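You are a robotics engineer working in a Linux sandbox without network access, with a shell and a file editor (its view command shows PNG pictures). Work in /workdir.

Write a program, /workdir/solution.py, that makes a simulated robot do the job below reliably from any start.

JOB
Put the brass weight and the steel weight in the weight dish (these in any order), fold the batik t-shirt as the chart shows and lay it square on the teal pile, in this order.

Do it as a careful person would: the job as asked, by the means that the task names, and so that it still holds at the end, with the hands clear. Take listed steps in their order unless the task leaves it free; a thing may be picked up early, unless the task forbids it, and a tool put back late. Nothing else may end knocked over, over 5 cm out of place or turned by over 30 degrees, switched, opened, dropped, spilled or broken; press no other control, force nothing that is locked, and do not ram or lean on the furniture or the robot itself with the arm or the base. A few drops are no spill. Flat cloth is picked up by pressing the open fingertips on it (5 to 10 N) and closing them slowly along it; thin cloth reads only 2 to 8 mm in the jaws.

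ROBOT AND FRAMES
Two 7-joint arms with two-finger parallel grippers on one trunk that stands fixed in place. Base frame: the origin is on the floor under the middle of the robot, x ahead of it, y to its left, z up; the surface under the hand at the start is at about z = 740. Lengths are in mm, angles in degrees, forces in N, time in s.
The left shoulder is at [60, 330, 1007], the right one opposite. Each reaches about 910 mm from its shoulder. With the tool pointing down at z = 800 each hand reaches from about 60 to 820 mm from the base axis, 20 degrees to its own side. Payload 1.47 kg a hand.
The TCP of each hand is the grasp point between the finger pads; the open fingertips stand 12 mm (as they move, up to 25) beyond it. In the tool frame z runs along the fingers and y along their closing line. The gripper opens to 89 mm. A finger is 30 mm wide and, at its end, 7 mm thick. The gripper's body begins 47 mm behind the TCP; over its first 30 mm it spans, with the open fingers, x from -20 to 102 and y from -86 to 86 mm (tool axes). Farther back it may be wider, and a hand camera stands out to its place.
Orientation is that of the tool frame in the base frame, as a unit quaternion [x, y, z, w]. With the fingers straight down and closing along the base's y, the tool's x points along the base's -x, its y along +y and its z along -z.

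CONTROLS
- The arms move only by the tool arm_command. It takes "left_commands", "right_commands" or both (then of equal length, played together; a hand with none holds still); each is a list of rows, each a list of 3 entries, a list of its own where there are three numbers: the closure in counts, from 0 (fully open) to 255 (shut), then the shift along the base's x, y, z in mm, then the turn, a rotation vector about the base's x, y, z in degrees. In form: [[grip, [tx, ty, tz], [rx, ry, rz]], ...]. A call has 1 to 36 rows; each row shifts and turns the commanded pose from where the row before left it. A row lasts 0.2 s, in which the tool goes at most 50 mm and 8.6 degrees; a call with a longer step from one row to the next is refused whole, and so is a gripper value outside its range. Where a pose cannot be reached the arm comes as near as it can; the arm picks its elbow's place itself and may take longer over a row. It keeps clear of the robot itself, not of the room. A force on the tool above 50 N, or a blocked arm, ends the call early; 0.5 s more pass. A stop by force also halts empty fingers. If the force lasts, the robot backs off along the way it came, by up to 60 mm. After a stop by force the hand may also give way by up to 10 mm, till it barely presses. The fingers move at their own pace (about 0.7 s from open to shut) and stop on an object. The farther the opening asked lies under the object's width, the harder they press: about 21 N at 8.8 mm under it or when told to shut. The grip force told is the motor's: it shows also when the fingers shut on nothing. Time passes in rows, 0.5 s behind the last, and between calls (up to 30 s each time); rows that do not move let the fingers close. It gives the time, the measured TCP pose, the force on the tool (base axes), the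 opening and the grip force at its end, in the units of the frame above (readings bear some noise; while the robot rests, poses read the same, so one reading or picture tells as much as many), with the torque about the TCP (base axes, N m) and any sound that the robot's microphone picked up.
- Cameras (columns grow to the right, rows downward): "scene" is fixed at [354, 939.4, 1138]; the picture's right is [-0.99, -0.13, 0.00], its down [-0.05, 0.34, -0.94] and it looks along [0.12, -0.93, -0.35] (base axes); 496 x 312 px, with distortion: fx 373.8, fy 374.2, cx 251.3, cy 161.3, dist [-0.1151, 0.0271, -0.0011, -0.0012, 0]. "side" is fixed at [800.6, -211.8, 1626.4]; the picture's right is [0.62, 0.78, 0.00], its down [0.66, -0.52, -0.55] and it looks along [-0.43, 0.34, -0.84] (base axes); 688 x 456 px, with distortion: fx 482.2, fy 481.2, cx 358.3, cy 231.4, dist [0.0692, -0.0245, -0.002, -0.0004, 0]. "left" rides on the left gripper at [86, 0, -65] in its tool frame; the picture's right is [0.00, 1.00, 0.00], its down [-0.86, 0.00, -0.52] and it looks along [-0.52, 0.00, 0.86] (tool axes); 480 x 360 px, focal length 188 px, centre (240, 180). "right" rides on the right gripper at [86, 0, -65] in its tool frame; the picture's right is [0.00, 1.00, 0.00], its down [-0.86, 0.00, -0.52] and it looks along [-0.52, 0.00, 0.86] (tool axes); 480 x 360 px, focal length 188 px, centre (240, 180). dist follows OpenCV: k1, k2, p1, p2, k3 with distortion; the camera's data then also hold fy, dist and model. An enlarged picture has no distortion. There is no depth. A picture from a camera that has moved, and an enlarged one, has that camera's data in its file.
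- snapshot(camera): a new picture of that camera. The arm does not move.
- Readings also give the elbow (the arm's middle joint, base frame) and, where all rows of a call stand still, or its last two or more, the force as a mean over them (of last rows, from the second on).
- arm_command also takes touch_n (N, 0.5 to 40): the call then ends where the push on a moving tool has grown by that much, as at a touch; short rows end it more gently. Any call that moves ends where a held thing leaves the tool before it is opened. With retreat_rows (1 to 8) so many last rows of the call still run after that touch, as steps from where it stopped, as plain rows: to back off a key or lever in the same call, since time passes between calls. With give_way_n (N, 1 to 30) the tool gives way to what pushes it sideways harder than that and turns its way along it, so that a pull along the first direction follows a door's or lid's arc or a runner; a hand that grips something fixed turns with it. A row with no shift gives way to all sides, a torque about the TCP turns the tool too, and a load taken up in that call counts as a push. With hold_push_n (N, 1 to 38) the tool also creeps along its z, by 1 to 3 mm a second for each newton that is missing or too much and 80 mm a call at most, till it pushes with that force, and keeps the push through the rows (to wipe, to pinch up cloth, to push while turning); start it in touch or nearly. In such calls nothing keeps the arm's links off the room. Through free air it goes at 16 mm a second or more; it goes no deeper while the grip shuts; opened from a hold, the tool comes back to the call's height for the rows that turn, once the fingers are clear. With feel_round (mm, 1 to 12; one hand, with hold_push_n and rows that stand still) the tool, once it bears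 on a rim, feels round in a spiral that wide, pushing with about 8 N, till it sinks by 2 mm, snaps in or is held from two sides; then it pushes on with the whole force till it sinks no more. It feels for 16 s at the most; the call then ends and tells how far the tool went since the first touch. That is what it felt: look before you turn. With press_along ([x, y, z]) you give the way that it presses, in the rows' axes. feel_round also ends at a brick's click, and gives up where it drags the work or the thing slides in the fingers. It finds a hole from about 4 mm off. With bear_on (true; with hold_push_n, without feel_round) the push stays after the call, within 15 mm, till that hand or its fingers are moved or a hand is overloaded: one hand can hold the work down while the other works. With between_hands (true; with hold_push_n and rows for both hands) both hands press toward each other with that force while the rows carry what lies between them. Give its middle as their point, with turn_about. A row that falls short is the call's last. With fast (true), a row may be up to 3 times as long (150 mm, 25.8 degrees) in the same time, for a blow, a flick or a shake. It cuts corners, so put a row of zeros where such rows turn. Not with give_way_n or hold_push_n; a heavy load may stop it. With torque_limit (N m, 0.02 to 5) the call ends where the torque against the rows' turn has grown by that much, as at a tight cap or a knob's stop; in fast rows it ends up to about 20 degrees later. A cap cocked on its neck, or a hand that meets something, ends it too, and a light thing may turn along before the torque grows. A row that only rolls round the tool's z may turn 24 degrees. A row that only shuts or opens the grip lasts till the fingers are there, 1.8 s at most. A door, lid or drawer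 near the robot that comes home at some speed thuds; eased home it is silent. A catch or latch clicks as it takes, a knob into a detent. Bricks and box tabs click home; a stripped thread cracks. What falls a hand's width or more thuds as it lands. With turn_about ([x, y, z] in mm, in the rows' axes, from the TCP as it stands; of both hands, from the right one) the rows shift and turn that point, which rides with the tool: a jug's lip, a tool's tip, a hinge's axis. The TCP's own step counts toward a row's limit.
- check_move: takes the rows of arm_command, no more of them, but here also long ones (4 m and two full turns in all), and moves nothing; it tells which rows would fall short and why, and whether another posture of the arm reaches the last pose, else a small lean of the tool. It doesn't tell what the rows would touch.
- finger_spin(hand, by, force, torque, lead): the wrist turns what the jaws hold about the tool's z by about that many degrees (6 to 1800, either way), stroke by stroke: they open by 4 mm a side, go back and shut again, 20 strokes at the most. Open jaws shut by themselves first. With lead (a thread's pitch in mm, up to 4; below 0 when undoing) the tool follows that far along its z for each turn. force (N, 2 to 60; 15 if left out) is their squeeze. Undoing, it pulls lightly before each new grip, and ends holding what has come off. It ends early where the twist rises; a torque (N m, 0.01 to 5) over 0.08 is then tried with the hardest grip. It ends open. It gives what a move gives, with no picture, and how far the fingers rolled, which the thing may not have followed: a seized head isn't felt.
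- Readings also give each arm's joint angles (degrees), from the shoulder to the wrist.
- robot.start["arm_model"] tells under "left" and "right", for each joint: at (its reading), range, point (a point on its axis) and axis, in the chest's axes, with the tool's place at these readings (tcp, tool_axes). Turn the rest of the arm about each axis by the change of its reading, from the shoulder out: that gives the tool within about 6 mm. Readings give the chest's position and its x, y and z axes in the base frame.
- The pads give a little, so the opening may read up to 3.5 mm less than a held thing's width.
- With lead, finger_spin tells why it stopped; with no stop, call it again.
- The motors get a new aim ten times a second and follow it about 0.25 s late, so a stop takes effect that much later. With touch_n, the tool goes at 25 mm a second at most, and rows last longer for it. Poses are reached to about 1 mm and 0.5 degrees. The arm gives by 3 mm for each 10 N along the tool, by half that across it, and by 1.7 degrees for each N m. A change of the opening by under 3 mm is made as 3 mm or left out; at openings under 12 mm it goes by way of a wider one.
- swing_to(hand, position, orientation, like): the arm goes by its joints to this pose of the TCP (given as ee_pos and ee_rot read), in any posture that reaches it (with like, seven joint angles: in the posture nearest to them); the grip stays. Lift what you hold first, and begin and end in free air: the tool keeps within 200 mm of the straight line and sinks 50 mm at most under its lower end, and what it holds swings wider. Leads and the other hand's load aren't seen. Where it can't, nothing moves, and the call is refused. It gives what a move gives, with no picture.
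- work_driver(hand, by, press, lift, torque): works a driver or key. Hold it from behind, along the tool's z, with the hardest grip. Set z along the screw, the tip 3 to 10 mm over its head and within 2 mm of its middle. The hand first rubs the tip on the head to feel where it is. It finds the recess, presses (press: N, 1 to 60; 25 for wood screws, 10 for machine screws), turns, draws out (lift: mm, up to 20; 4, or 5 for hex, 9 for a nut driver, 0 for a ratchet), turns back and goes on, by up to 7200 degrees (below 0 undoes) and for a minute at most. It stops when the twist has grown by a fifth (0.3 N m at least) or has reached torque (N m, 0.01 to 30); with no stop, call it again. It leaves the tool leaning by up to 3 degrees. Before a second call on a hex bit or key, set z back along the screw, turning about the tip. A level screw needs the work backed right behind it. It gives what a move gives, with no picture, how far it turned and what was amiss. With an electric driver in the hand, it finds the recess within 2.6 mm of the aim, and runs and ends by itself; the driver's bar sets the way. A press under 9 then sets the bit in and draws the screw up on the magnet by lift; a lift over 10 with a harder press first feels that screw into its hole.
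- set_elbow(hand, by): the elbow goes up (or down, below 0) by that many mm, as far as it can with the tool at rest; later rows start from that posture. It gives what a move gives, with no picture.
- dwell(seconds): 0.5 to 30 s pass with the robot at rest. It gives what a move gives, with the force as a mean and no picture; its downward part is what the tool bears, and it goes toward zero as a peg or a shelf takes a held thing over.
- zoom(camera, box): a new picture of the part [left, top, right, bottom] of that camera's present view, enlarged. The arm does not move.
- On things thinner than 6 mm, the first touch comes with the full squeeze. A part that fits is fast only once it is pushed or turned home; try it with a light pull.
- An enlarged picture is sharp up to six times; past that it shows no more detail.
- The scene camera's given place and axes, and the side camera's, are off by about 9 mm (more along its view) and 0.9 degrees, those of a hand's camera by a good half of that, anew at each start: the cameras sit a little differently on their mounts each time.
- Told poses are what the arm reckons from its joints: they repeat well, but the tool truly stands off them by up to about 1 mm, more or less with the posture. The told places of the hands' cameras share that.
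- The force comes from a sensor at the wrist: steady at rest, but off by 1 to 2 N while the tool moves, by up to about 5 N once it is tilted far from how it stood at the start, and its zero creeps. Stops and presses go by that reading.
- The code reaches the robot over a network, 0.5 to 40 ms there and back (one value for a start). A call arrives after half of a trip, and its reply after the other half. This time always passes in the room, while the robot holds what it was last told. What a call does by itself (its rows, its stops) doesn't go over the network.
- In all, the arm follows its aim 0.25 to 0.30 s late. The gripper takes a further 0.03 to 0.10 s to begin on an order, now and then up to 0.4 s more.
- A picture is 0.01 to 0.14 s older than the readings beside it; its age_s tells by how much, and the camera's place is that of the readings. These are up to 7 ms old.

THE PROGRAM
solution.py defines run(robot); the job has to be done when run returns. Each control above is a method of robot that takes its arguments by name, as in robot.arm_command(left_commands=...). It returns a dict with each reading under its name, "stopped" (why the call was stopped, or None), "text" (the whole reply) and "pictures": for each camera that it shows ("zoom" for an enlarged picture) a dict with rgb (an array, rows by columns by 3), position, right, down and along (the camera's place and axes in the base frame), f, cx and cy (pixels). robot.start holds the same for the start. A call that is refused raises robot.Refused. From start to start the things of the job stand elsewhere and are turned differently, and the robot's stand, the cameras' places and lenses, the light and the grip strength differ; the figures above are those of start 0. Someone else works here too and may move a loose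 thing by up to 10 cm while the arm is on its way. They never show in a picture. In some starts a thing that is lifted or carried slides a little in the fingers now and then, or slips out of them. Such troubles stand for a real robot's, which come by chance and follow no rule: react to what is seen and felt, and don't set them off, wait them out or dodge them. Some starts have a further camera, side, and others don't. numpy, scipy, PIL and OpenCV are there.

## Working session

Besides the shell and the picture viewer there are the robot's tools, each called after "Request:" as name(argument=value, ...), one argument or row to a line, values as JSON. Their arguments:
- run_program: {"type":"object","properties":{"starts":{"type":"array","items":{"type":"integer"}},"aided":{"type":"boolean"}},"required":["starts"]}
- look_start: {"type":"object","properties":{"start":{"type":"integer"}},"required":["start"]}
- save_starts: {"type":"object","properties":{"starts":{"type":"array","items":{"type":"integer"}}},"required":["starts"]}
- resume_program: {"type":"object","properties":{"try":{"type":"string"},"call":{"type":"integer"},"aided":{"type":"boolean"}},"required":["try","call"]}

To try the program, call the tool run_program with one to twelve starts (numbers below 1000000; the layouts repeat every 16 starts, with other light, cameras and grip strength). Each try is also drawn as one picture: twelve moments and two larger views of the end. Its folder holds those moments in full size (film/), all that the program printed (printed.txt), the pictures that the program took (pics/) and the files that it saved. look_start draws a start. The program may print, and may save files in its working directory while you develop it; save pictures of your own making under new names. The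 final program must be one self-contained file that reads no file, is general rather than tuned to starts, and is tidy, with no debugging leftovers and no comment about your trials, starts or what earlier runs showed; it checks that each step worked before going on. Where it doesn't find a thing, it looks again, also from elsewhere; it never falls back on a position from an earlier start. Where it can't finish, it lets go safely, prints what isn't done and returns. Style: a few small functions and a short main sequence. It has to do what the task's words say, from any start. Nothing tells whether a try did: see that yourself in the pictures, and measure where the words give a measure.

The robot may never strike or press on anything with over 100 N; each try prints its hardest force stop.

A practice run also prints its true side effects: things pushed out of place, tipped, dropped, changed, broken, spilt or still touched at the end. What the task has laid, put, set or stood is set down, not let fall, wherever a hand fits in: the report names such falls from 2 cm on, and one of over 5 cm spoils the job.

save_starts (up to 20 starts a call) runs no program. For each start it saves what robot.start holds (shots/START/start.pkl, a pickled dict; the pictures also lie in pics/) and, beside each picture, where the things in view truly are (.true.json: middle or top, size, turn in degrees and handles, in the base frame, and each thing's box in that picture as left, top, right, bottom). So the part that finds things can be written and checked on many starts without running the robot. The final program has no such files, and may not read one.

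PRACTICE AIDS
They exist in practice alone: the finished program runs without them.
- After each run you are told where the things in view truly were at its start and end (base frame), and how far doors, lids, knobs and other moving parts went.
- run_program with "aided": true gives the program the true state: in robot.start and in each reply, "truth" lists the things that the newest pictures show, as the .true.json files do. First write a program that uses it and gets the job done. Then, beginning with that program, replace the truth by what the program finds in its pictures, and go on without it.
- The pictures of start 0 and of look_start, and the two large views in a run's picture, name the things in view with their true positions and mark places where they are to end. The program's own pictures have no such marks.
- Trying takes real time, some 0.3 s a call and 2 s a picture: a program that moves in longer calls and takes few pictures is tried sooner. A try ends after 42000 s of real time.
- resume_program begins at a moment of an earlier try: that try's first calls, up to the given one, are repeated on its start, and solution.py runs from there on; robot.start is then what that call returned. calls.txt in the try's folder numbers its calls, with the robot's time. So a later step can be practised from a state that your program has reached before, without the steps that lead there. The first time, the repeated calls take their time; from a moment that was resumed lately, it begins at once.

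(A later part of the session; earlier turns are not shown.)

```bash
cd /workdir && cmp solution.py dev/good033.py && echo same && wc solution.py && cat solution.py
```

```text
same
  792  4605 35883 solution.py
"""Puts both weights in the dish, folds the t-shirt as the chart shows and lays it on the pile.

A pose is [x, y, z of the fingertips, yaw, lean toward x, lean toward y]. At yaw 180 the fingers
close along y and the hand's camera is on the far side. Shirt measures are u (from the hem toward
the collar) and v (to the left of that).
"""
from collections import namedtuple
from contextlib import contextmanager, suppress

import cv2
import numpy as np
from scipy import ndimage
from scipy.interpolate import CubicHermiteSpline
from scipy.optimize import least_squares
from scipy.spatial.transform import Rotation

HANDS = ('left', 'right')
SIDE = {'left': 1, 'right': -1}
SHOULDER = {hand: np.array([60, 330 * SIDE[hand], 1007.0]) for hand in HANDS}
TIP = 25.0                  # nearly shut fingertips beyond the TCP
CAMERA_AHEAD = 86.0
SHUT, STILL = 255, [0, 0, 0]
TABLE = 740.0
PILE_TOP = TABLE + 42
CHART_SIZE = np.array([220, 180])
MOST_OVERHANG = 17, 12      # past the pile's ends and past its sides
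FOLD_WIDTH = 176.0          # between the side folds, which bulge to the chart's width
DOT_PITCH = 43.0            # between the large dots round the flower, whose ring has a small one at its top
SHARED_Y = -280.0           # how far to the right both hands can work side by side
MAP_ORIGIN, MAP_SIZE = np.array([100, -850]), (850, 1450)

# How the cloth lies: its heading, its length and width, its outline's height and the height to look from.
Stage = namedtuple('Stage', 'heading size level eye convex', defaults=[False])
SPREAD = Stage(0, (450, 505), TABLE + 2, 1110)
TURNED = Stage(-90, (450, 342), TABLE + 4, 1060)
STRIP = Stage(-90, (450, 190), TABLE + 6, 960)
PACKET = Stage(-90, (225, 192), TABLE + 10, 960)
PILE = Stage(0, CHART_SIZE, PILE_TOP - 10, 990, True)
STACK = Stage(0, CHART_SIZE, PILE_TOP + 15, 1020, True)


class Failed(Exception):
    """A step did not work."""


def unit(angle):
    return np.array([np.cos(np.radians(angle)), np.sin(np.radians(angle))])


# ---------------------------------------------------------------- seeing

class View:
    """A hand camera's picture, with the camera's pose corrected for its mounting error."""

    def __init__(self, picture, error, shut=False):
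        self.picture = picture
        self.clear = np.zeros(picture['rgb'].shape[:2], np.float32)     # what the fingers do not hide
        self.clear[:215] = 1
        self.clear[:260, np.r_[:180, 300:480] if shut else np.r_[172:308]] = 1
        axes = np.array([picture[k] for k in ('right', 'down', 'along')], float).T
        self.position = picture['position'] + axes @ error[:3]
        lens = [[picture['f'], 0, picture['cx'] - 0.5], [0, picture['f'], picture['cy'] - 0.5], [0, 0, 1]]
        self.projection = lens @ (axes @ Rotation.from_rotvec(error[3:], degrees=True).as_matrix()).T

    def pixel(self, point):
        p = self.projection @ (point - self.position)
        return p[:2] / p[2]

    def point(self, pixel, z):
        ray = np.linalg.solve(self.projection, np.r_[pixel, 1])
        return (self.position + ray * (z - self.position[2]) / ray[2])[:2]

    def map(self, z):
        """The level z from above (1 mm a pixel, columns along x) in log colours, and where it is seen."""
        rgb = np.log(self.picture['rgb'].astype(np.float32) + 8)
        light = rgb.min(axis=2)[:200]
        rgb -= np.median(rgb[:200][light >= np.percentile(light, 90)], axis=0)
        plane = self.projection @ np.c_[np.eye(3)[:, :2], np.r_[MAP_ORIGIN, z] - self.position]
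        image, seen = (cv2.warpPerspective(a, plane, MAP_SIZE, flags=cv2.INTER_LINEAR | cv2.WARP_INVERSE_MAP)
                       for a in (rgb, self.clear))
        return cv2.GaussianBlur(image, (0, 0), 1.2), cv2.erode(seen, np.ones((7, 7))) > 0.999

    def blobs(self, colour, z, least):
        """The filled patches of a colour that are larger than least (mm2), each with whether it is seen whole."""
        image, seen = self.map(z)
        r, g, b = cv2.split(image)
        mask = {'red': (r - g > 0.45) & (g - b < 0.25),
                'teal': (g - r > 0.25) & (b - r > 0.15),
                'white': (g - r < 0.25) & (r > -0.8),
                'wood': (r - g > 0.25) & (r - b > 0.45) & (r - g > 0.8 * (g - b))}[colour] & seen
        labels, _ = ndimage.label(mask)
        areas = np.bincount(labels[mask], minlength=1)
        patches = [ndimage.binary_fill_holes(labels == k) for k in np.argsort(-areas) if areas[k] > least]
        return [(patch, seen[grown(patch, 2)].all()) for patch in patches]

    def rings(self, z, radius):
        """How much of a circle of this radius stands out round each place of the map (1 at most)."""
        image, seen = self.map(z)
        gx, gy = cv2.Sobel(image, -1, 1, 0) / 8, cv2.Sobel(image, -1, 0, 1) / 8
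        weight = seen / ((gx * gx + gy * gy).sum(2) + 0.03 ** 2)
        y, x = np.mgrid[-radius - 5:radius + 6, -radius - 5:radius + 6]
        ring = np.exp(-((np.hypot(x, y) - radius) / 2) ** 2)
        ring, angle = ring / ring.sum(), 2 * np.arctan2(y, x)
        return (cv2.filter2D((gx * gx - gy * gy).sum(2) * weight, -1, ring * np.cos(angle))
                + cv2.filter2D(2 * (gx * gy).sum(2) * weight, -1, ring * np.sin(angle)))


def grown(mask, by):
    return cv2.dilate(mask.astype(np.uint8), np.ones((2 * by + 1, 2 * by + 1))) > 0


def points_of(mask):
    return np.argwhere(mask)[:, ::-1] + MAP_ORIGIN


def hull(mask):
    outline = cv2.convexHull(cv2.findNonZero(mask.astype(np.uint8)))
    return cv2.fillConvexPoly(np.zeros(mask.shape, np.uint8), outline, 1) > 0


def span(values):
    """The ends of an evenly filled range, unmoved by a few strays."""
    if len(values) == 0:
        raise Failed('the cloth does not have the shape that it should')
    low, high = np.percentile(values, [5, 95])
    return np.array([low, high]) + np.array([-1, 1]) * (high - low) / 18


class Shape:
    """A flat thing in a frame that is square with its edges, with u nearest to the given heading."""

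    def __init__(self, mask, heading):
        smooth = cv2.GaussianBlur(mask.astype(np.float32), (0, 0), 5)
        normals = cv2.Sobel(smooth, -1, 1, 0) + 1j * cv2.Sobel(smooth, -1, 0, 1)
        off = np.angle(normals[abs(normals) > 0.2], deg=True) - heading
        turns = np.arange(-45, 45, 0.25)
        votes = [np.exp(-(((off - turn + 45) % 90 - 45) / 5) ** 2).sum() for turn in turns]
        self.heading = heading + turns[np.argmax(votes)]
        self.axes = np.array([unit(self.heading), unit(self.heading + 90)])
        self.points = points_of(mask)
        self.u, self.v = self.axes @ self.points.T
        self.middle = self.at(span(self.u).mean(), span(self.v).mean())
        self.size = np.array([np.ptp(self.u), np.ptp(self.v)])

    def at(self, u, v):
        return np.array([u, v]) @ self.axes

    def sides(self, u, half=15):
        return span(self.v[abs(self.u - u) < half])

    def ends(self, v, half=8):
        return span(self.u[abs(self.v - v) < half])

    def fits(self, size, within=40):
        return (abs(self.size - size) < within).all()


def flower_in(view, z=TABLE + 4):
    """The middle of the five petals on the largest piece of cloth in view."""
    cloth = view.blobs('teal', z, 15000)
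    petals = [points_of(patch).mean(0) for patch, whole in view.blobs('red', z, 150)
              if whole and cloth and cloth[0][0][patch].all()]
    return np.mean(petals, axis=0) if len(petals) == 5 else None


def weights_in(view):
    """The places where a round foot with a knob above it stands."""
    score = (view.rings(TABLE + 11, 22) + view.rings(TABLE + 33, 11)) / 2
    cloths = [hull(patch) for patch, _ in view.blobs('teal', TABLE + 11, 2000)]
    for petal, _ in view.blobs('red', TABLE + 11, 100):
        if any(cloth[petal].any() for cloth in cloths):
            score[grown(petal, 20)] = 0
    peaks = (score == cv2.dilate(score, np.ones((41, 41)))) & (score > 0.45)
    return list(points_of(peaks)[np.argsort(-score[peaks])].astype(float))


def dish_in(view):
    for patch, whole in view.blobs('wood', TABLE + 20, 3000):
        for dish in (Shape(hull(patch), heading) for heading in (90, 0)):
            if whole and dish.fits((140, 85), 22):
                return dish
    return None


def cloth_in(view, near, stage):
    """The piece of teal cloth that lies at this place, if all of it is seen."""
    for patch, whole in view.blobs('teal', stage.level, 15000):
        if whole and np.linalg.norm(points_of(patch).mean(0) - near) < 160:
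            return Shape(hull(patch) if stage.convex else patch, stage.heading)
    return None


# ---------------------------------------------------------------- moving

def pose(xy, z, yaw=180, lean=(0, 0)):
    return np.array([*xy, z, yaw, *lean], float)


def shifted(poses, xy=(0, 0), z=0):
    return {hand: p + pose(xy, z, 0) for hand, p in poses.items()}


def rotation(p):
    return Rotation.from_rotvec([p[5], -p[4], 0], degrees=True) * Rotation.from_euler('yz', [180, p[3]], degrees=True)


def tcp(p):
    return p[:3] - TIP * rotation(p).apply([0, 0, 1])


def bearing(hand, p):
    return np.degrees(np.arctan2(*(p[:2] - SHOULDER[hand][:2])[::-1]))


def distance(hand, xy):
    return np.linalg.norm(xy - SHOULDER[hand][:2])


def reachable(hand, p, way=None):
    """The pose with the fingers leant away from the shoulder as far as the arm's length demands."""
    p = p.copy()
    for _ in range(60):
        axis = rotation(p).apply([0, 0, 1])
        wrist = p[:3] - 272 * axis - SHOULDER[hand]
        if np.hypot(wrist @ axis, np.linalg.norm(np.cross(wrist, axis)) - 76) < 632:
            break
        p[4:] += unit(bearing(hand, p) if way is None else way)
    return p


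def elbow_up(model, hand, p):
    """The joint angles that reach the pose with the arm in an upright plane."""
    def miss(angles):
        place, turn = np.array(model['tcp'], float), Rotation.from_matrix(np.transpose(model['tool_axes']))
        for axis, point, change in reversed(list(zip(model['axis'], model['point'], angles - model['at']))):
            joint = Rotation.from_rotvec(np.multiply(axis, change), degrees=True)
            place, turn = point + joint.apply(place - point), joint * turn
        place[2] += SHOULDER[hand][2]
        return np.r_[place - tcp(p), 5 * (turn * rotation(p).inv()).as_rotvec(degrees=True), 0.2 * angles[2]]
    swivel = -SIDE[hand] * bearing(hand, p)
    return least_squares(miss, [swivel, 10, 0, 100, 0, 80, swivel - SIDE[hand] * (180 - p[3])]).x


def counts(opening):
    return int(round(SHUT * (1 - opening / 89)))


class Arms:
    """The two arms and their cameras. Poses go in as {hand: pose}."""

    def __init__(self, robot):
        self.robot = robot
        self.state = robot.start
        self.closure = {hand: 0 for hand in HANDS}
        self.camera_error = {hand: np.zeros(6) for hand in HANDS}
        self.trail = []

    def pose(self, hand):
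        turn = Rotation.from_quat(self.state[hand + '_ee_rot'])
        axis = turn.apply([0, 0, 1])
        slant = max(np.hypot(*axis[:2]), 1e-9)
        tip = self.state[hand + '_ee_pos'] + TIP * axis
        p = pose(tip[:2], tip[2], 0, axis[:2] / slant * np.degrees(np.arctan2(slant, -axis[2])))
        yaw = -(rotation(p).inv() * turn).as_rotvec(degrees=True)[2]
        wound = bearing(hand, p) + 180 + SIDE[hand] * self.state[hand + '_joint angles'][6]
        p[3] = yaw + 360 * round((wound - yaw) / 360)
        return p

    def poses(self, hands):
        return {hand: self.pose(hand) for hand in hands}

    def miss(self, poses):
        return max(np.linalg.norm((self.pose(hand) - p)[:3]) for hand, p in poses.items())

    def opening(self, hand):
        return self.state[hand + '_opening']

    def command(self, rows, **options):
        try:
            self.state = self.robot.arm_command(**{hand + '_commands': rows[hand] for hand in rows}, **options)
        except self.robot.Refused as why:
            raise Failed(why) from None
        stop = self.state['stopped'] or ''
        holding = any(self.closure[hand] == SHUT for hand in rows)
        if stop and (holding if 'left the tool' in stop else 'touch_n' not in options):
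            raise Failed(stop)

    def move(self, *waypoints, step=45, **options):
        """Takes the hands through the waypoints by at most step mm a row."""
        self.trail += waypoints
        last = self.poses(waypoints[0])
        rows = {hand: [] for hand in last}
        for goal in waypoints:
            count = int(max(max(np.linalg.norm(tcp(goal[hand]) - tcp(last[hand])) / step,
                                np.linalg.norm((goal[hand] - last[hand])[3:]) / 7.5) for hand in last)) + 1
            for hand in last:
                way = np.linspace(last[hand], goal[hand], count + 1)
                rows[hand] += [[self.closure[hand], (tcp(b) - tcp(a)).tolist(),
                                (rotation(b) * rotation(a).inv()).as_rotvec(degrees=True).tolist()]
                               for a, b in zip(way, way[1:])]
            last = goal
        for first in range(0, max(map(len, rows.values())), 36):
            self.command({hand: rows[hand][first:first + 36] for hand in rows}, **options)

    def retrace(self):
        """Goes back to where the trail begins, the way the hands came."""
        reached = np.argmin([self.miss(poses) for poses in self.trail])
        with suppress(Failed):
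            self.move(*self.trail[max(reached - 1, 0)::-1], step=30)

    def rise(self, hands, by):
        self.move({hand: reachable(hand, p) for hand, p in shifted(self.poses(hands), z=by).items()}, step=20)

    def swing(self, hand, p):
        """Goes through free air to the pose and ends with the elbow up."""
        like = elbow_up(self.robot.start['arm_model'][hand], hand, p)
        try:
            self.state = self.robot.swing_to(hand=hand, position=tcp(p).tolist(),
                                             orientation=rotation(p).as_quat().tolist(), like=like.tolist())
        except self.robot.Refused:
            self.move({hand: p})

    def grip(self, hands, opening):
        self.closure.update({hand: counts(opening) for hand in hands})
        self.command({hand: [[self.closure[hand], STILL, STILL]] for hand in hands})

    def let_go(self):
        """Opens the hands and lifts them clear."""
        with suppress(Failed):
            self.grip(HANDS, 45)
            for hand in HANDS:
                self.rise([hand], max(0, 880 - self.pose(hand)[2]))

    def park(self, hand):
        rest = pose((340, 480 * SIDE[hand]), 960)
        if self.miss({hand: rest}) > 20:
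            self.swing(hand, rest)

    def view(self, hand):
        picture = self.robot.snapshot(camera=hand)['pictures'][hand]
        return View(picture, self.camera_error[hand], self.closure[hand] == SHUT)

    def look(self, hand, p):
        """A picture from this pose, with the other hand out of the way."""
        self.park('left' if hand == 'right' else 'right')
< truncated lines 349-487 >
...ning, outward, least, stages=(), slide=0):
    """Presses the open fingertips on the cloth and closes them along it; lays it back if the carrying fails.

    The fingers pass the openings in stages, while the hands follow them outward by the share slide.
    With all the layers in them, the jaws read least or more (for both hands, or left and right).
    """
    for hand in reversed(HANDS):
        arms.swing(hand, reachable(hand, shifted(grips, (0, 60 * SIDE[hand]), 120)[hand]))
    arms.closure.update({hand: counts(opening) for hand in HANDS})
    arms.move(shifted(grips, z=70), grips)
    if arms.miss(grips) > 12:
        raise Failed('the hands do not get to the cloth')
    openings = [opening] * 3 + (list(stages) or [opening / 2]) + [0, 0]
    shifts = np.diff(np.maximum(openings + [0], 8)) * slide / 2
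    rows = [[counts(o), [*(outward * s), 0], STILL] for o, s in zip(openings, shifts)]
    arms.closure.update({hand: SHUT for hand in HANDS})
    arms.command({hand: rows for hand in HANDS}, hold_push_n=7, press_along=[0, 0, -1])
    arms.trail = [shifted(arms.poses(HANDS), z=8)]
    try:
        if np.less([arms.opening(hand) for hand in HANDS], least).any():
            raise Failed('the fingers hold too few layers')
        yield
    except Failed:
        arms.retrace()
        release(arms, outward)
        raise


def arc(start, length, end, angle):
    """How far along and how high a pinched edge is at this angle of its fold."""
    angle = np.radians(angle)
    return length * (1 - np.cos(angle)) / 2, start + (end - start) * angle / np.pi + 0.4 * length * np.sin(angle)


def leant(hand, xy, z, yaw, lean, way, tilt=(0, 0)):
    """A pose that leans about the fingers' closing line, with their lower corners at the height z."""
    return reachable(hand, pose(xy, z + 15 * np.sin(np.radians(lean)), yaw, lean * way + tilt))


def abreast(xy, z, heading, gap, leans, left_turn=180, tilt=0):
    """Both hands side by side across a strip of cloth, closing along the heading and leaning apart."""
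    along, across = unit(heading), unit(heading + 90)
    return {'left': leant('left', xy - gap * across, z, heading + 90 + left_turn, leans[0], across, tilt * along),
            'right': leant('right', xy + gap * across, z, heading + 270, leans[1], -across, tilt * along)}


def turn_face_down(arms, shirt):
    """Lifts the shirt by its left fold line and lays it across the table, back up and with that side folded in."""
    middle = shirt.sides(shirt.u.min() + 100, 60).mean()
    crease = middle + FOLD_WIDTH / 2
    hem, top = shirt.ends(crease)
    half = (top - hem - 29) / 2
    start, centre = shirt.at(hem + 18 + half, crease), shirt.at(hem, middle)
    far = pose(shirt.at(top - 11, crease), TABLE + 10, 180, 20 * shirt.axes[0])
    slant = np.linalg.norm(reachable('right', far, shirt.heading)[4:])
    lift, end = np.array([min(start[0], 490), start[1] - 60]), np.array([max(centre[0] + 25, 318), centre[1]])

    def line(xy, z, heading, lean=20):
        along = unit(heading)
        return {'left': leant('left', xy - half * along, TABLE + z, 180 + heading, 0, along),
                'right': leant('right', xy + half * along, TABLE + z, 180 + heading, lean, along)}
    with pinched(arms, line(start, 6, shirt.heading, slant), 32, shirt.axes[1], least=(3, 2.5)):
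        arms.move(line(start - [0, 10], 50, shirt.heading, slant), line(lift, 220, shirt.heading - 10),
                  line(lift - [0, 30], 345, -30), line(end + [322, 0], 350, -75), line(end + [352, 0], 345, -90),
                  step=35)
        arms.move(*[line(end + [x, 0], z, -90) for x, z in ((332, 315), (222, 210), (42, 47), (0, 12))], step=25)
    release(arms, unit(180))
    return end + [160, 0]


def fold_side(arms, shirt):
    """Folds the far side and its sleeve in."""
    near, far = shirt.sides(shirt.u.min() + 40)
    hem, tip = shirt.ends(far - 25)[0], shirt.v.max()
    cuff = shirt.u[shirt.v > tip - 12].mean() - 4
    way = -shirt.axes[1]
    grips = {'left': shirt.at(hem + 20, far - 11), 'right': shirt.at(cuff, tip - 11)}
    widths = {'left': far - near, 'right': tip - shirt.sides(cuff, 25)[0]}

    def at(angle):
        arcs = {hand: arc(TABLE + 6, 2 * (widths[hand] - FOLD_WIDTH) - 64, TABLE + 13, angle) for hand in HANDS}
        return {hand: reachable(hand, pose(grips[hand] + along * way, z, 180 + shirt.heading))
                for hand, (along, z) in arcs.items()}
    with pinched(arms, at(0), 30, -way, least=1.4):
        arms.move(*[at(angle) for angle in range(15, 181, 15)], step=35)
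    release(arms, way)
    return shirt.at(hem + 220, near + FOLD_WIDTH / 2 + 14)


def find_collar(arms, strip, reckoned):
    """The (u, v) between the collar's tips, from each camera's side of the strip; as reckoned if these disagree."""
    tips, sides = [], []
    for side, hand in enumerate(HANDS):
        for patch, _ in arms.view(hand).blobs('teal', STRIP.level, 2000):
            u, v = strip.axes @ points_of(patch).T
            if (np.hypot(u - reckoned[0] + 50, v - reckoned[1]) < 20).any():
                tips.append(u.max())
                sides.append(span(v[abs(u - u.max() + 45) < 12])[side])
    if len(sides) == 2 and abs(sides[1] - sides[0] - FOLD_WIDTH) < 30 and np.ptp(tips) < 25:
        return np.array([np.mean(tips), np.mean(sides)])
    return reckoned


def fold_hem(arms, strip):
    """Draws the strip to the left, out of the pile's way, and folds the hem up to the collar."""
    middle = strip.sides(strip.u.min() + 40).mean()
    grip = np.array([np.mean([strip.ends(middle + v)[0] for v in (-65, 65)]) + 15, middle])
    collar = np.array([strip.u.max(), strip.sides(grip[0] + 385).mean()])
    draw = max(12, SHARED_Y + 144 - strip.at(*collar)[1])

    def at(angle, back, collar, turn=0):
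        along, z = arc(TABLE + 10, collar[0] - 44 - grip[0] + back, TABLE + 13, angle)
        xy = strip.at(grip[0] - back + along, grip[1] + (collar[1] - grip[1]) * angle / 180)
        return abreast(xy, z, strip.heading + turn, 70, (3 + 7 * min(1, angle / 90), 2), left_turn=0)
    with pinched(arms, at(0, 0, collar), 42, -strip.axes[0], least=2.4):
        lifted = [at(angle, 0, collar) for angle in (15, 30, 45)]
        collar[0] -= draw
        raised = [at(angle, draw - 12, collar) for angle in range(60, 121, 15)]
        arms.move(*lifted, at(45, draw, collar), *raised, step=35)
        seen = find_collar(arms, strip, collar)
        turn = np.degrees((seen[1] - collar[1]) / (strip.u.max() - grip[0]))
        arms.move(*[at(angle, draw - 12, seen, turn) for angle in range(135, 181, 15)], step=35)
    release(arms, strip.axes[0], up=3)
    return strip.at(seen[0] - 110, seen[1])


def fold(arms, step, shirt, before, after):
    """Does one fold, anew if it left the shirt as it was, and gives the shirt as it lies then."""
    for _ in range(3):
        place = shirt.middle
        try:
            place = step(arms, shirt)
        except Failed:
            arms.let_go()
        shirt = find_cloth(arms, place, after)
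        if shirt.fits(after.size):
            return shirt
        shirt = find_cloth(arms, shirt.middle, before)
        if not shirt.fits(before.size):
            break
    raise Failed('the t-shirt does not lie as the chart shows')


def fold_shirt(arms, flower):
    shirt = find_cloth(arms, flower - [40, 0], SPREAD)
    shirt = fold(arms, turn_face_down, shirt, SPREAD, TURNED)
    shirt = fold(arms, fold_side, shirt, TURNED, STRIP)
    return fold(arms, fold_hem, shirt, STRIP, PACKET)


# ---------------------------------------------------------------- the pile

def steered(pile, middle, heading, freedom):
    """The x nearest to this place's that a sideways push can end at, swerving by the share freedom of its way."""
    way = middle[1] - pile.middle[1]
    x = pile.middle[0] - way * np.tan(np.radians((pile.heading + heading) / 2))
    return x + np.clip(middle[0] - x, -freedom * abs(way), freedom * abs(way))


def push_pile(arms, pile, middle, heading):
    """Steers the pile to this place and heading with two fingertips against the side of its lowest shirt."""
    (x0, y0), y1 = pile.middle, middle[1]
    way = np.sign(y1 - y0)
    heading = pile.heading + np.clip(heading - pile.heading, -0.4 * abs(y1 - y0), 0.4 * abs(y1 - y0))
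    x1 = steered(pile, middle, heading, 0.2)
    course = CubicHermiteSpline([0, 1], [x0, x1], np.tan(np.radians([pile.heading, heading])) * (y0 - y1))

    def fingers(share, gap, z):
        turn = np.clip(np.degrees(np.arctan(course(share, 1) / (y0 - y1))), -40, 40)
        inward = way * unit(turn + 90)
        xy = [course(share), y0 + share * (y1 - y0)] + 3 * unit(turn) - (100 + gap) * inward
        return {'right': pose(xy, TABLE + z, 180 - 90 * way + turn, (15.5 - 1.5 * way) * inward)}
    arms.closure['right'] = 0
    arms.swing('right', fingers(0, 25, 110)['right'])
    arms.move(fingers(0, 25, -6))
    arms.move(*[fingers(share, 0, -6) for share in np.linspace(0, 1, 9)], step=16)
    arms.move(fingers(1, 30, 0))
    arms.move(fingers(1, 30, 130))


def slide_pile(arms, pile, middle, heading, stage):
    """Pushes the pile sideways till it is seen level with this place, and gives it as it lies there."""
    for _ in range(4):
        way = middle[1] - pile.middle[1]
        if abs(way) < 20:
            return pile
        try:
            push_pile(arms, pile, middle, heading)
        except Failed:
            arms.let_go()
        pile = find_cloth(arms, arms.pose('right')[:2] + [0, 130 * np.sign(way)], stage)
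    raise Failed('the pile does not slide')


def shared_place(pile, flower):
    """Where to slide the pile so that both hands reach over it."""
    wanted = np.clip(steered(pile, (0, SHARED_Y), 0, 0), max(420, flower[0] - 165), 480)
    return np.array([steered(pile, (wanted, SHARED_Y), 0, 0.15), SHARED_Y])


def askew(view, pile):
    """How far to the left of the pile's middle line the held shirt's ring of dots has its top; 0 if it is not seen."""
    cloth = view.blobs('teal', STACK.level + 5, 5000)
    dots = [points_of(patch) for patch, _ in view.blobs('white', STACK.level + 5, 8)
            if cloth and patch.sum() < 200 and cloth[0][0][patch].all()]
    if len(dots) < 3:
        return 0
    u, v = pile.axes @ (np.concatenate(dots) - pile.middle).T
    wave = np.exp(2j * np.pi * (v[u > u.max() - 18] - 10) / DOT_PITCH).mean()
    return 10 + DOT_PITCH * np.angle(-wave) / (2 * np.pi)


def turn_onto_pile(arms, packet, pile, opening, least):
    """Lifts the folded shirt by its fold, lays it back on the pile, turned over, and draws it square."""
    middle = packet.sides(packet.u.min() + 50, 25).mean()
    crease = packet.ends(middle, 70)[0]
    bite = opening - 7
    hang = 218 - bite

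    def lifted(along, z, tilt=0):
        xy = packet.at(crease + bite - opening / 2 + along, middle)
        return abreast(xy, TABLE + z, packet.heading, 59 if z > 100 else 56, (16, 10), tilt=tilt)

    def over(ahead, z, turn=0):
        centre = span(pile.v).mean()
        xy = pile.at(pile.ends(centre, 40)[0] + bite - 5 + ahead, centre)
        return abreast(xy, PILE_TOP + z, pile.heading - 180 + turn, 59, (17, 10))
    descent = [over(x * hang + lead, h * hang + 10) for x, h, lead in
               ((0.7, 0.85, 45), (0.49, 0.7, 40), (0.23, 0.45, 32), (0.08, 0.24, 34), (0, 0.08, 36))]
    stages = np.linspace(opening, 12, 12)[1:]
    with pinched(arms, lifted(0, 26, 8), opening, -packet.axes[0], least, stages, slide=0.6):
        arms.move(lifted(10 + 0.3 * (opening - 8), 60), lifted(0.6 * hang, hang), lifted(0.6 * hang, hang + 75),
                  step=35)
        arms.move(over(hang + 65, hang + 30), over(hang + 65, 0.85 * hang + 10), step=40)
        arms.move(*descent[:3], step=28)
        arms.move(*descent[3:], step=22)
        turn = np.clip((1 - askew(arms.view('left'), pile)) / 3.3, -6, 6)
        arms.move(over(26, 24, turn), over(14, 22, turn), over(0, 18, turn), step=12)
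    release(arms, -pile.axes[0], stroke=bite + 4, opening=30, up=8)


def overhang(stack, pile):
    """How far the shirt stands out past the pile's ends and past its sides."""
    return abs((stack.points - pile.middle) @ pile.axes.T - [3, 0]).max(axis=0) - CHART_SIZE / 2


def pat_sides(arms, pile):
    """Pats both sides of the collar end in, with the fingertips just above the pile."""
    def beside(gap, z):
        return abreast(pile.middle + 68 * pile.axes[0], PILE_TOP + z, pile.heading - 180, gap, (0, 0))
    for hand in reversed(HANDS):
        arms.swing(hand, beside(140, 110)[hand])
    arms.closure.update({hand: counts(14) for hand in HANDS})
    arms.move(beside(140, 3))
    arms.move(beside(94, 3), step=12)
    arms.move(beside(140, 3), step=12)
    arms.move(beside(140, 110))


def lay_on_pile(arms, packet, pile):
    """Turns the folded shirt onto the pile, with a deeper pinch if the last held too little."""
    for opening, least in ((62, 5.5), (66, 5.5), (70, 1.2)):
        packet = find_cloth(arms, packet.middle, PACKET)
        if not packet.fits(PACKET.size):
            break
        try:
            return turn_onto_pile(arms, packet, pile, opening, least)
        except Failed:
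            arms.let_go()
    raise Failed('the t-shirt does not come up by its fold')


def check_stack(arms, pile):
    """Sees that the shirt lies square on the pile with the flower up, after patting it flush if need be."""
    stack = find_cloth(arms, pile.middle, STACK)
    if overhang(stack, pile)[1] > 6:
        pat_sides(arms, pile)
        stack = find_cloth(arms, pile.middle, STACK)
    petals = arms.view('right').blobs('red', STACK.level + 15, 150)
    if sum(patch.sum() for patch, _ in petals) < 2000 or (overhang(stack, pile) > MOST_OVERHANG).any():
        raise Failed('the t-shirt does not lie square on the pile, flower up')


def stack_shirt(arms, packet, flower):
    """Slides the pile within reach of both hands, lays the shirt on it and slides it back to its place."""
    home = find_cloth(arms, find_cloth(arms, flower + [-130, -420], PILE._replace(eye=1080)).middle, PILE)
    pile = slide_pile(arms, home, shared_place(home, flower), 0, PILE)
    try:
        lay_on_pile(arms, packet, pile)
        check_stack(arms, pile)
    finally:
        stack = slide_pile(arms, find_cloth(arms, pile.middle, STACK), home.middle, home.heading, STACK)
    if np.linalg.norm(stack.middle - home.middle) > 45 or abs(stack.heading - home.heading) > 25:
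        raise Failed('the pile is not back in its place')


def run(robot):
    arms = Arms(robot)
    to_do = ['put the weights in the dish', 'fold the t-shirt', 'lay it square on the pile']
    try:
        flower = get_ready(arms)
        put_weights(arms, flower)
        to_do.pop(0)
        packet = fold_shirt(arms, flower)
        to_do.pop(0)
        stack_shirt(arms, packet, flower)
    except Failed as why:
        arms.let_go()
        print(f'Not done: {"; ".join(to_do)} ({why}).')
```

```bash
cd /workdir && ls && ls -d */033* runs/* tries/* 2>/dev/null | tail -30
```

```text
dev
pics
runs
shots
solution.py
start0
runs/030_start356
runs/030_start357
runs/030_start358
runs/030_start359
runs/031_start349
runs/032_start349
runs/033_start360
runs/033_start360
runs/033_start361
runs/033_start361
runs/033_start362
runs/033_start362
runs/033_start363
runs/033_start363
runs/033_start364
runs/033_start364
runs/033_start365
runs/033_start365
runs/033_start366
runs/033_start366
runs/033_start367
runs/033_start367
runs/033_start368
runs/033_start368
runs/033_start369
runs/033_start369
runs/033_start370
runs/033_start370
runs/033_start371
runs/033_start371
```

```bash
cd /workdir && sed -n 345,490p solution.py
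```

```text
        self.park('left' if hand == 'right' else 'right')
        self.closure[hand] = 0
        self.move({hand: reachable(hand, p)})
        return self.view(hand)

    def look_at(self, xy, z, hand=None, lean=0):
        """A picture from the height z with this place amid its clear part; at lean 15 it is from straight above."""
        hand = hand or min(HANDS, key=lambda h: distance(h, xy))
        p = pose(xy, z, 180, (lean, 0))
        for _ in range(3):
            camera, ray = rotation(reachable(hand, p)).apply([[CAMERA_AHEAD, 0, -90], [-0.27, 0, 1]])
            p[:2] = xy - (camera + ray * (TABLE - z - camera[2]) / ray[2])[:2]
        return self.look(hand, p)

    def find(self, name, finder, xy, z, hand=None, lean=0):
        """Looks at a place, then round it from higher up, till the finder sees its thing."""
        for shift in ([0, 0], [0, 0], [-70, 0], [70, 0], [0, -150], [0, 150]):
            found = finder(self.look_at(np.add(xy, shift), z, hand, lean))
            if found is not None:
                return found
            z = np.clip(z + 50, 1060, 1110)
        raise Failed(f'cannot find {name}')


def calibrate(arms, hand, flower):
    """Finds the camera's mounting error from pictures of the flower at several turns and heights."""
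    sightings = []
    for turn, z, behind, aside in ((0, 1020, 110, 0), (0, 900, 40, 110), (0, 900, 110, -40), (90, 900, 130, -70),
                                   (90, 1000, 30, 60), (-70, 900, 30, 80), (-70, 1000, 90, -20)):
        ahead = turn * SIDE[hand]
        place = flower + (behind - CAMERA_AHEAD) * unit(ahead) + aside * SIDE[hand] * unit(ahead + 90)
        view = arms.look(hand, pose(place, z, 180 + ahead))
        seen = flower_in(view)
        if seen is not None:
            sightings.append((view.picture, view.pixel(np.r_[seen, TABLE + 4])))
    if len(sightings) < 4:
        raise Failed('cannot see the flower to set the cameras by')

    def misfit(x):
        gaps = [View(picture, x[:6]).point(pixel, TABLE + 4) - x[6:] for picture, pixel in sightings]
        return np.r_[np.ravel(gaps) / 0.7, x[:3] / 4, x[3:6] / 0.4]
    fit = least_squares(misfit, np.r_[np.zeros(6), flower], loss='soft_l1', f_scale=2)
    arms.camera_error[hand] = fit.x[:6]
    return fit.x[6:]


def get_ready(arms):
    """Finds the flower on the spread shirt, sets both cameras by it and gives its place."""
    for hand in HANDS:
        arms.park(hand)
    flower = arms.find('the t-shirt', flower_in, np.array([560, -50]), 1060, 'right', 15)
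    for hand in HANDS:
        flower = calibrate(arms, hand, flower)
    return flower


# ---------------------------------------------------------------- the weights

def in_dish(dish, xy):
    return (abs(dish.axes @ (xy - dish.middle)) < [50, 25]).all()


def loose_weights(arms, dish, flower, z):
    """The weights that stand outside the dish, the nearest to it first."""
    found = []
    for hand in HANDS:
        for xy in weights_in(arms.look_at(flower + [-170, 190 * SIDE[hand]], z, hand)):
            if not in_dish(dish, xy) and all(np.linalg.norm(xy - known) > 30 for known in found):
                found.append(xy)
    return sorted(found, key=lambda xy: np.linalg.norm(xy - dish.middle))


def take_weight(arms, hand, near, dish):
    """Looks at a weight closely and grips its knob."""
    def nearest(view):
        return min((xy for xy in weights_in(view) if not in_dish(dish, xy) and np.linalg.norm(xy - near) < 130),
                   key=lambda xy: np.linalg.norm(xy - near), default=None)
    knob = {hand: reachable(hand, pose(arms.find('the weight', nearest, near, 880, hand), TABLE + 16))}
    arms.closure[hand] = counts(50)
    arms.move(shifted(knob, z=50))
    arms.move(knob, touch_n=6)
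    if arms.miss(knob) > 5:
        raise Failed('the fingers do not get round the knob')
    arms.grip([hand], 0)
    if not 10 < arms.opening(hand) < 26:
        raise Failed('the knob is not in the fingers')
    return knob


def carry_weight(arms, weight, dish, half):
    """Carries a weight low over the table and sets it down in one half of the dish."""
    hand = min(HANDS, key=lambda h: max(distance(h, weight), distance(h, dish.middle)))
    knob = take_weight(arms, hand, weight, dish)
    place = {hand: reachable(hand, pose(dish.middle + 28 * half * dish.axes[0], TABLE + 21))}
    arms.trail = [knob]
    try:
        arms.move(shifted(knob, z=32), shifted(place, z=27), step=30)
        arms.move(place, touch_n=6)
        if arms.miss(place) > 12:
            raise Failed('the weight does not go down into the dish')
    except Failed:
        if arms.opening(hand) > 18:
            arms.retrace()
        raise
    arms.grip([hand], 32)
    arms.move(shifted(place, z=90))


def put_weights(arms, flower):
    for eye in (1000, 1000, 1000, 1050, 960, 1000, 1050, 960, 1000):
        dish = arms.find('the dish', dish_in, flower + [-220, 300], 1000)
        view = arms.look_at(dish.middle, 880)
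        dish = dish_in(view) or dish
        inside = [xy for xy in weights_in(view) if in_dish(dish, xy)]
        if len(inside) == 2:
            return
        half = -1 if inside and (inside[0] - dish.middle) @ dish.axes[0] > 0 else 1
        try:
            for weight in loose_weights(arms, dish, flower, eye)[:1]:
                carry_weight(arms, weight, dish, half)
        except Failed:
            arms.let_go()
    raise Failed('the weights are not both in the dish')


# ---------------------------------------------------------------- folding

def find_cloth(arms, near, stage):
    return arms.find('the cloth', lambda view: cloth_in(view, near, stage), near, stage.eye, 'right', 15)


def release(arms, way, stroke=45, opening=22, up=0):
    """Opens the fingers, strokes the pinched edge flat along the way it was laid and lifts the hands."""
    arms.grip(HANDS, opening)
    arms.move(shifted(arms.trail[-1], stroke * way, up), step=20)
    arms.rise(HANDS, 80)


@contextmanager
def pinched(arms, grips, opening, outward, least, stages=(), slide=0):
    """Presses the open fingertips on the cloth and closes them along it; lays it back if the carrying fails.

    The fingers pass the openings in stages, while the hands follow them outward by the share slide.
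    With all the layers in them, the jaws read least or more (for both hands, or left and right).
    """
    for hand in reversed(HANDS):
```

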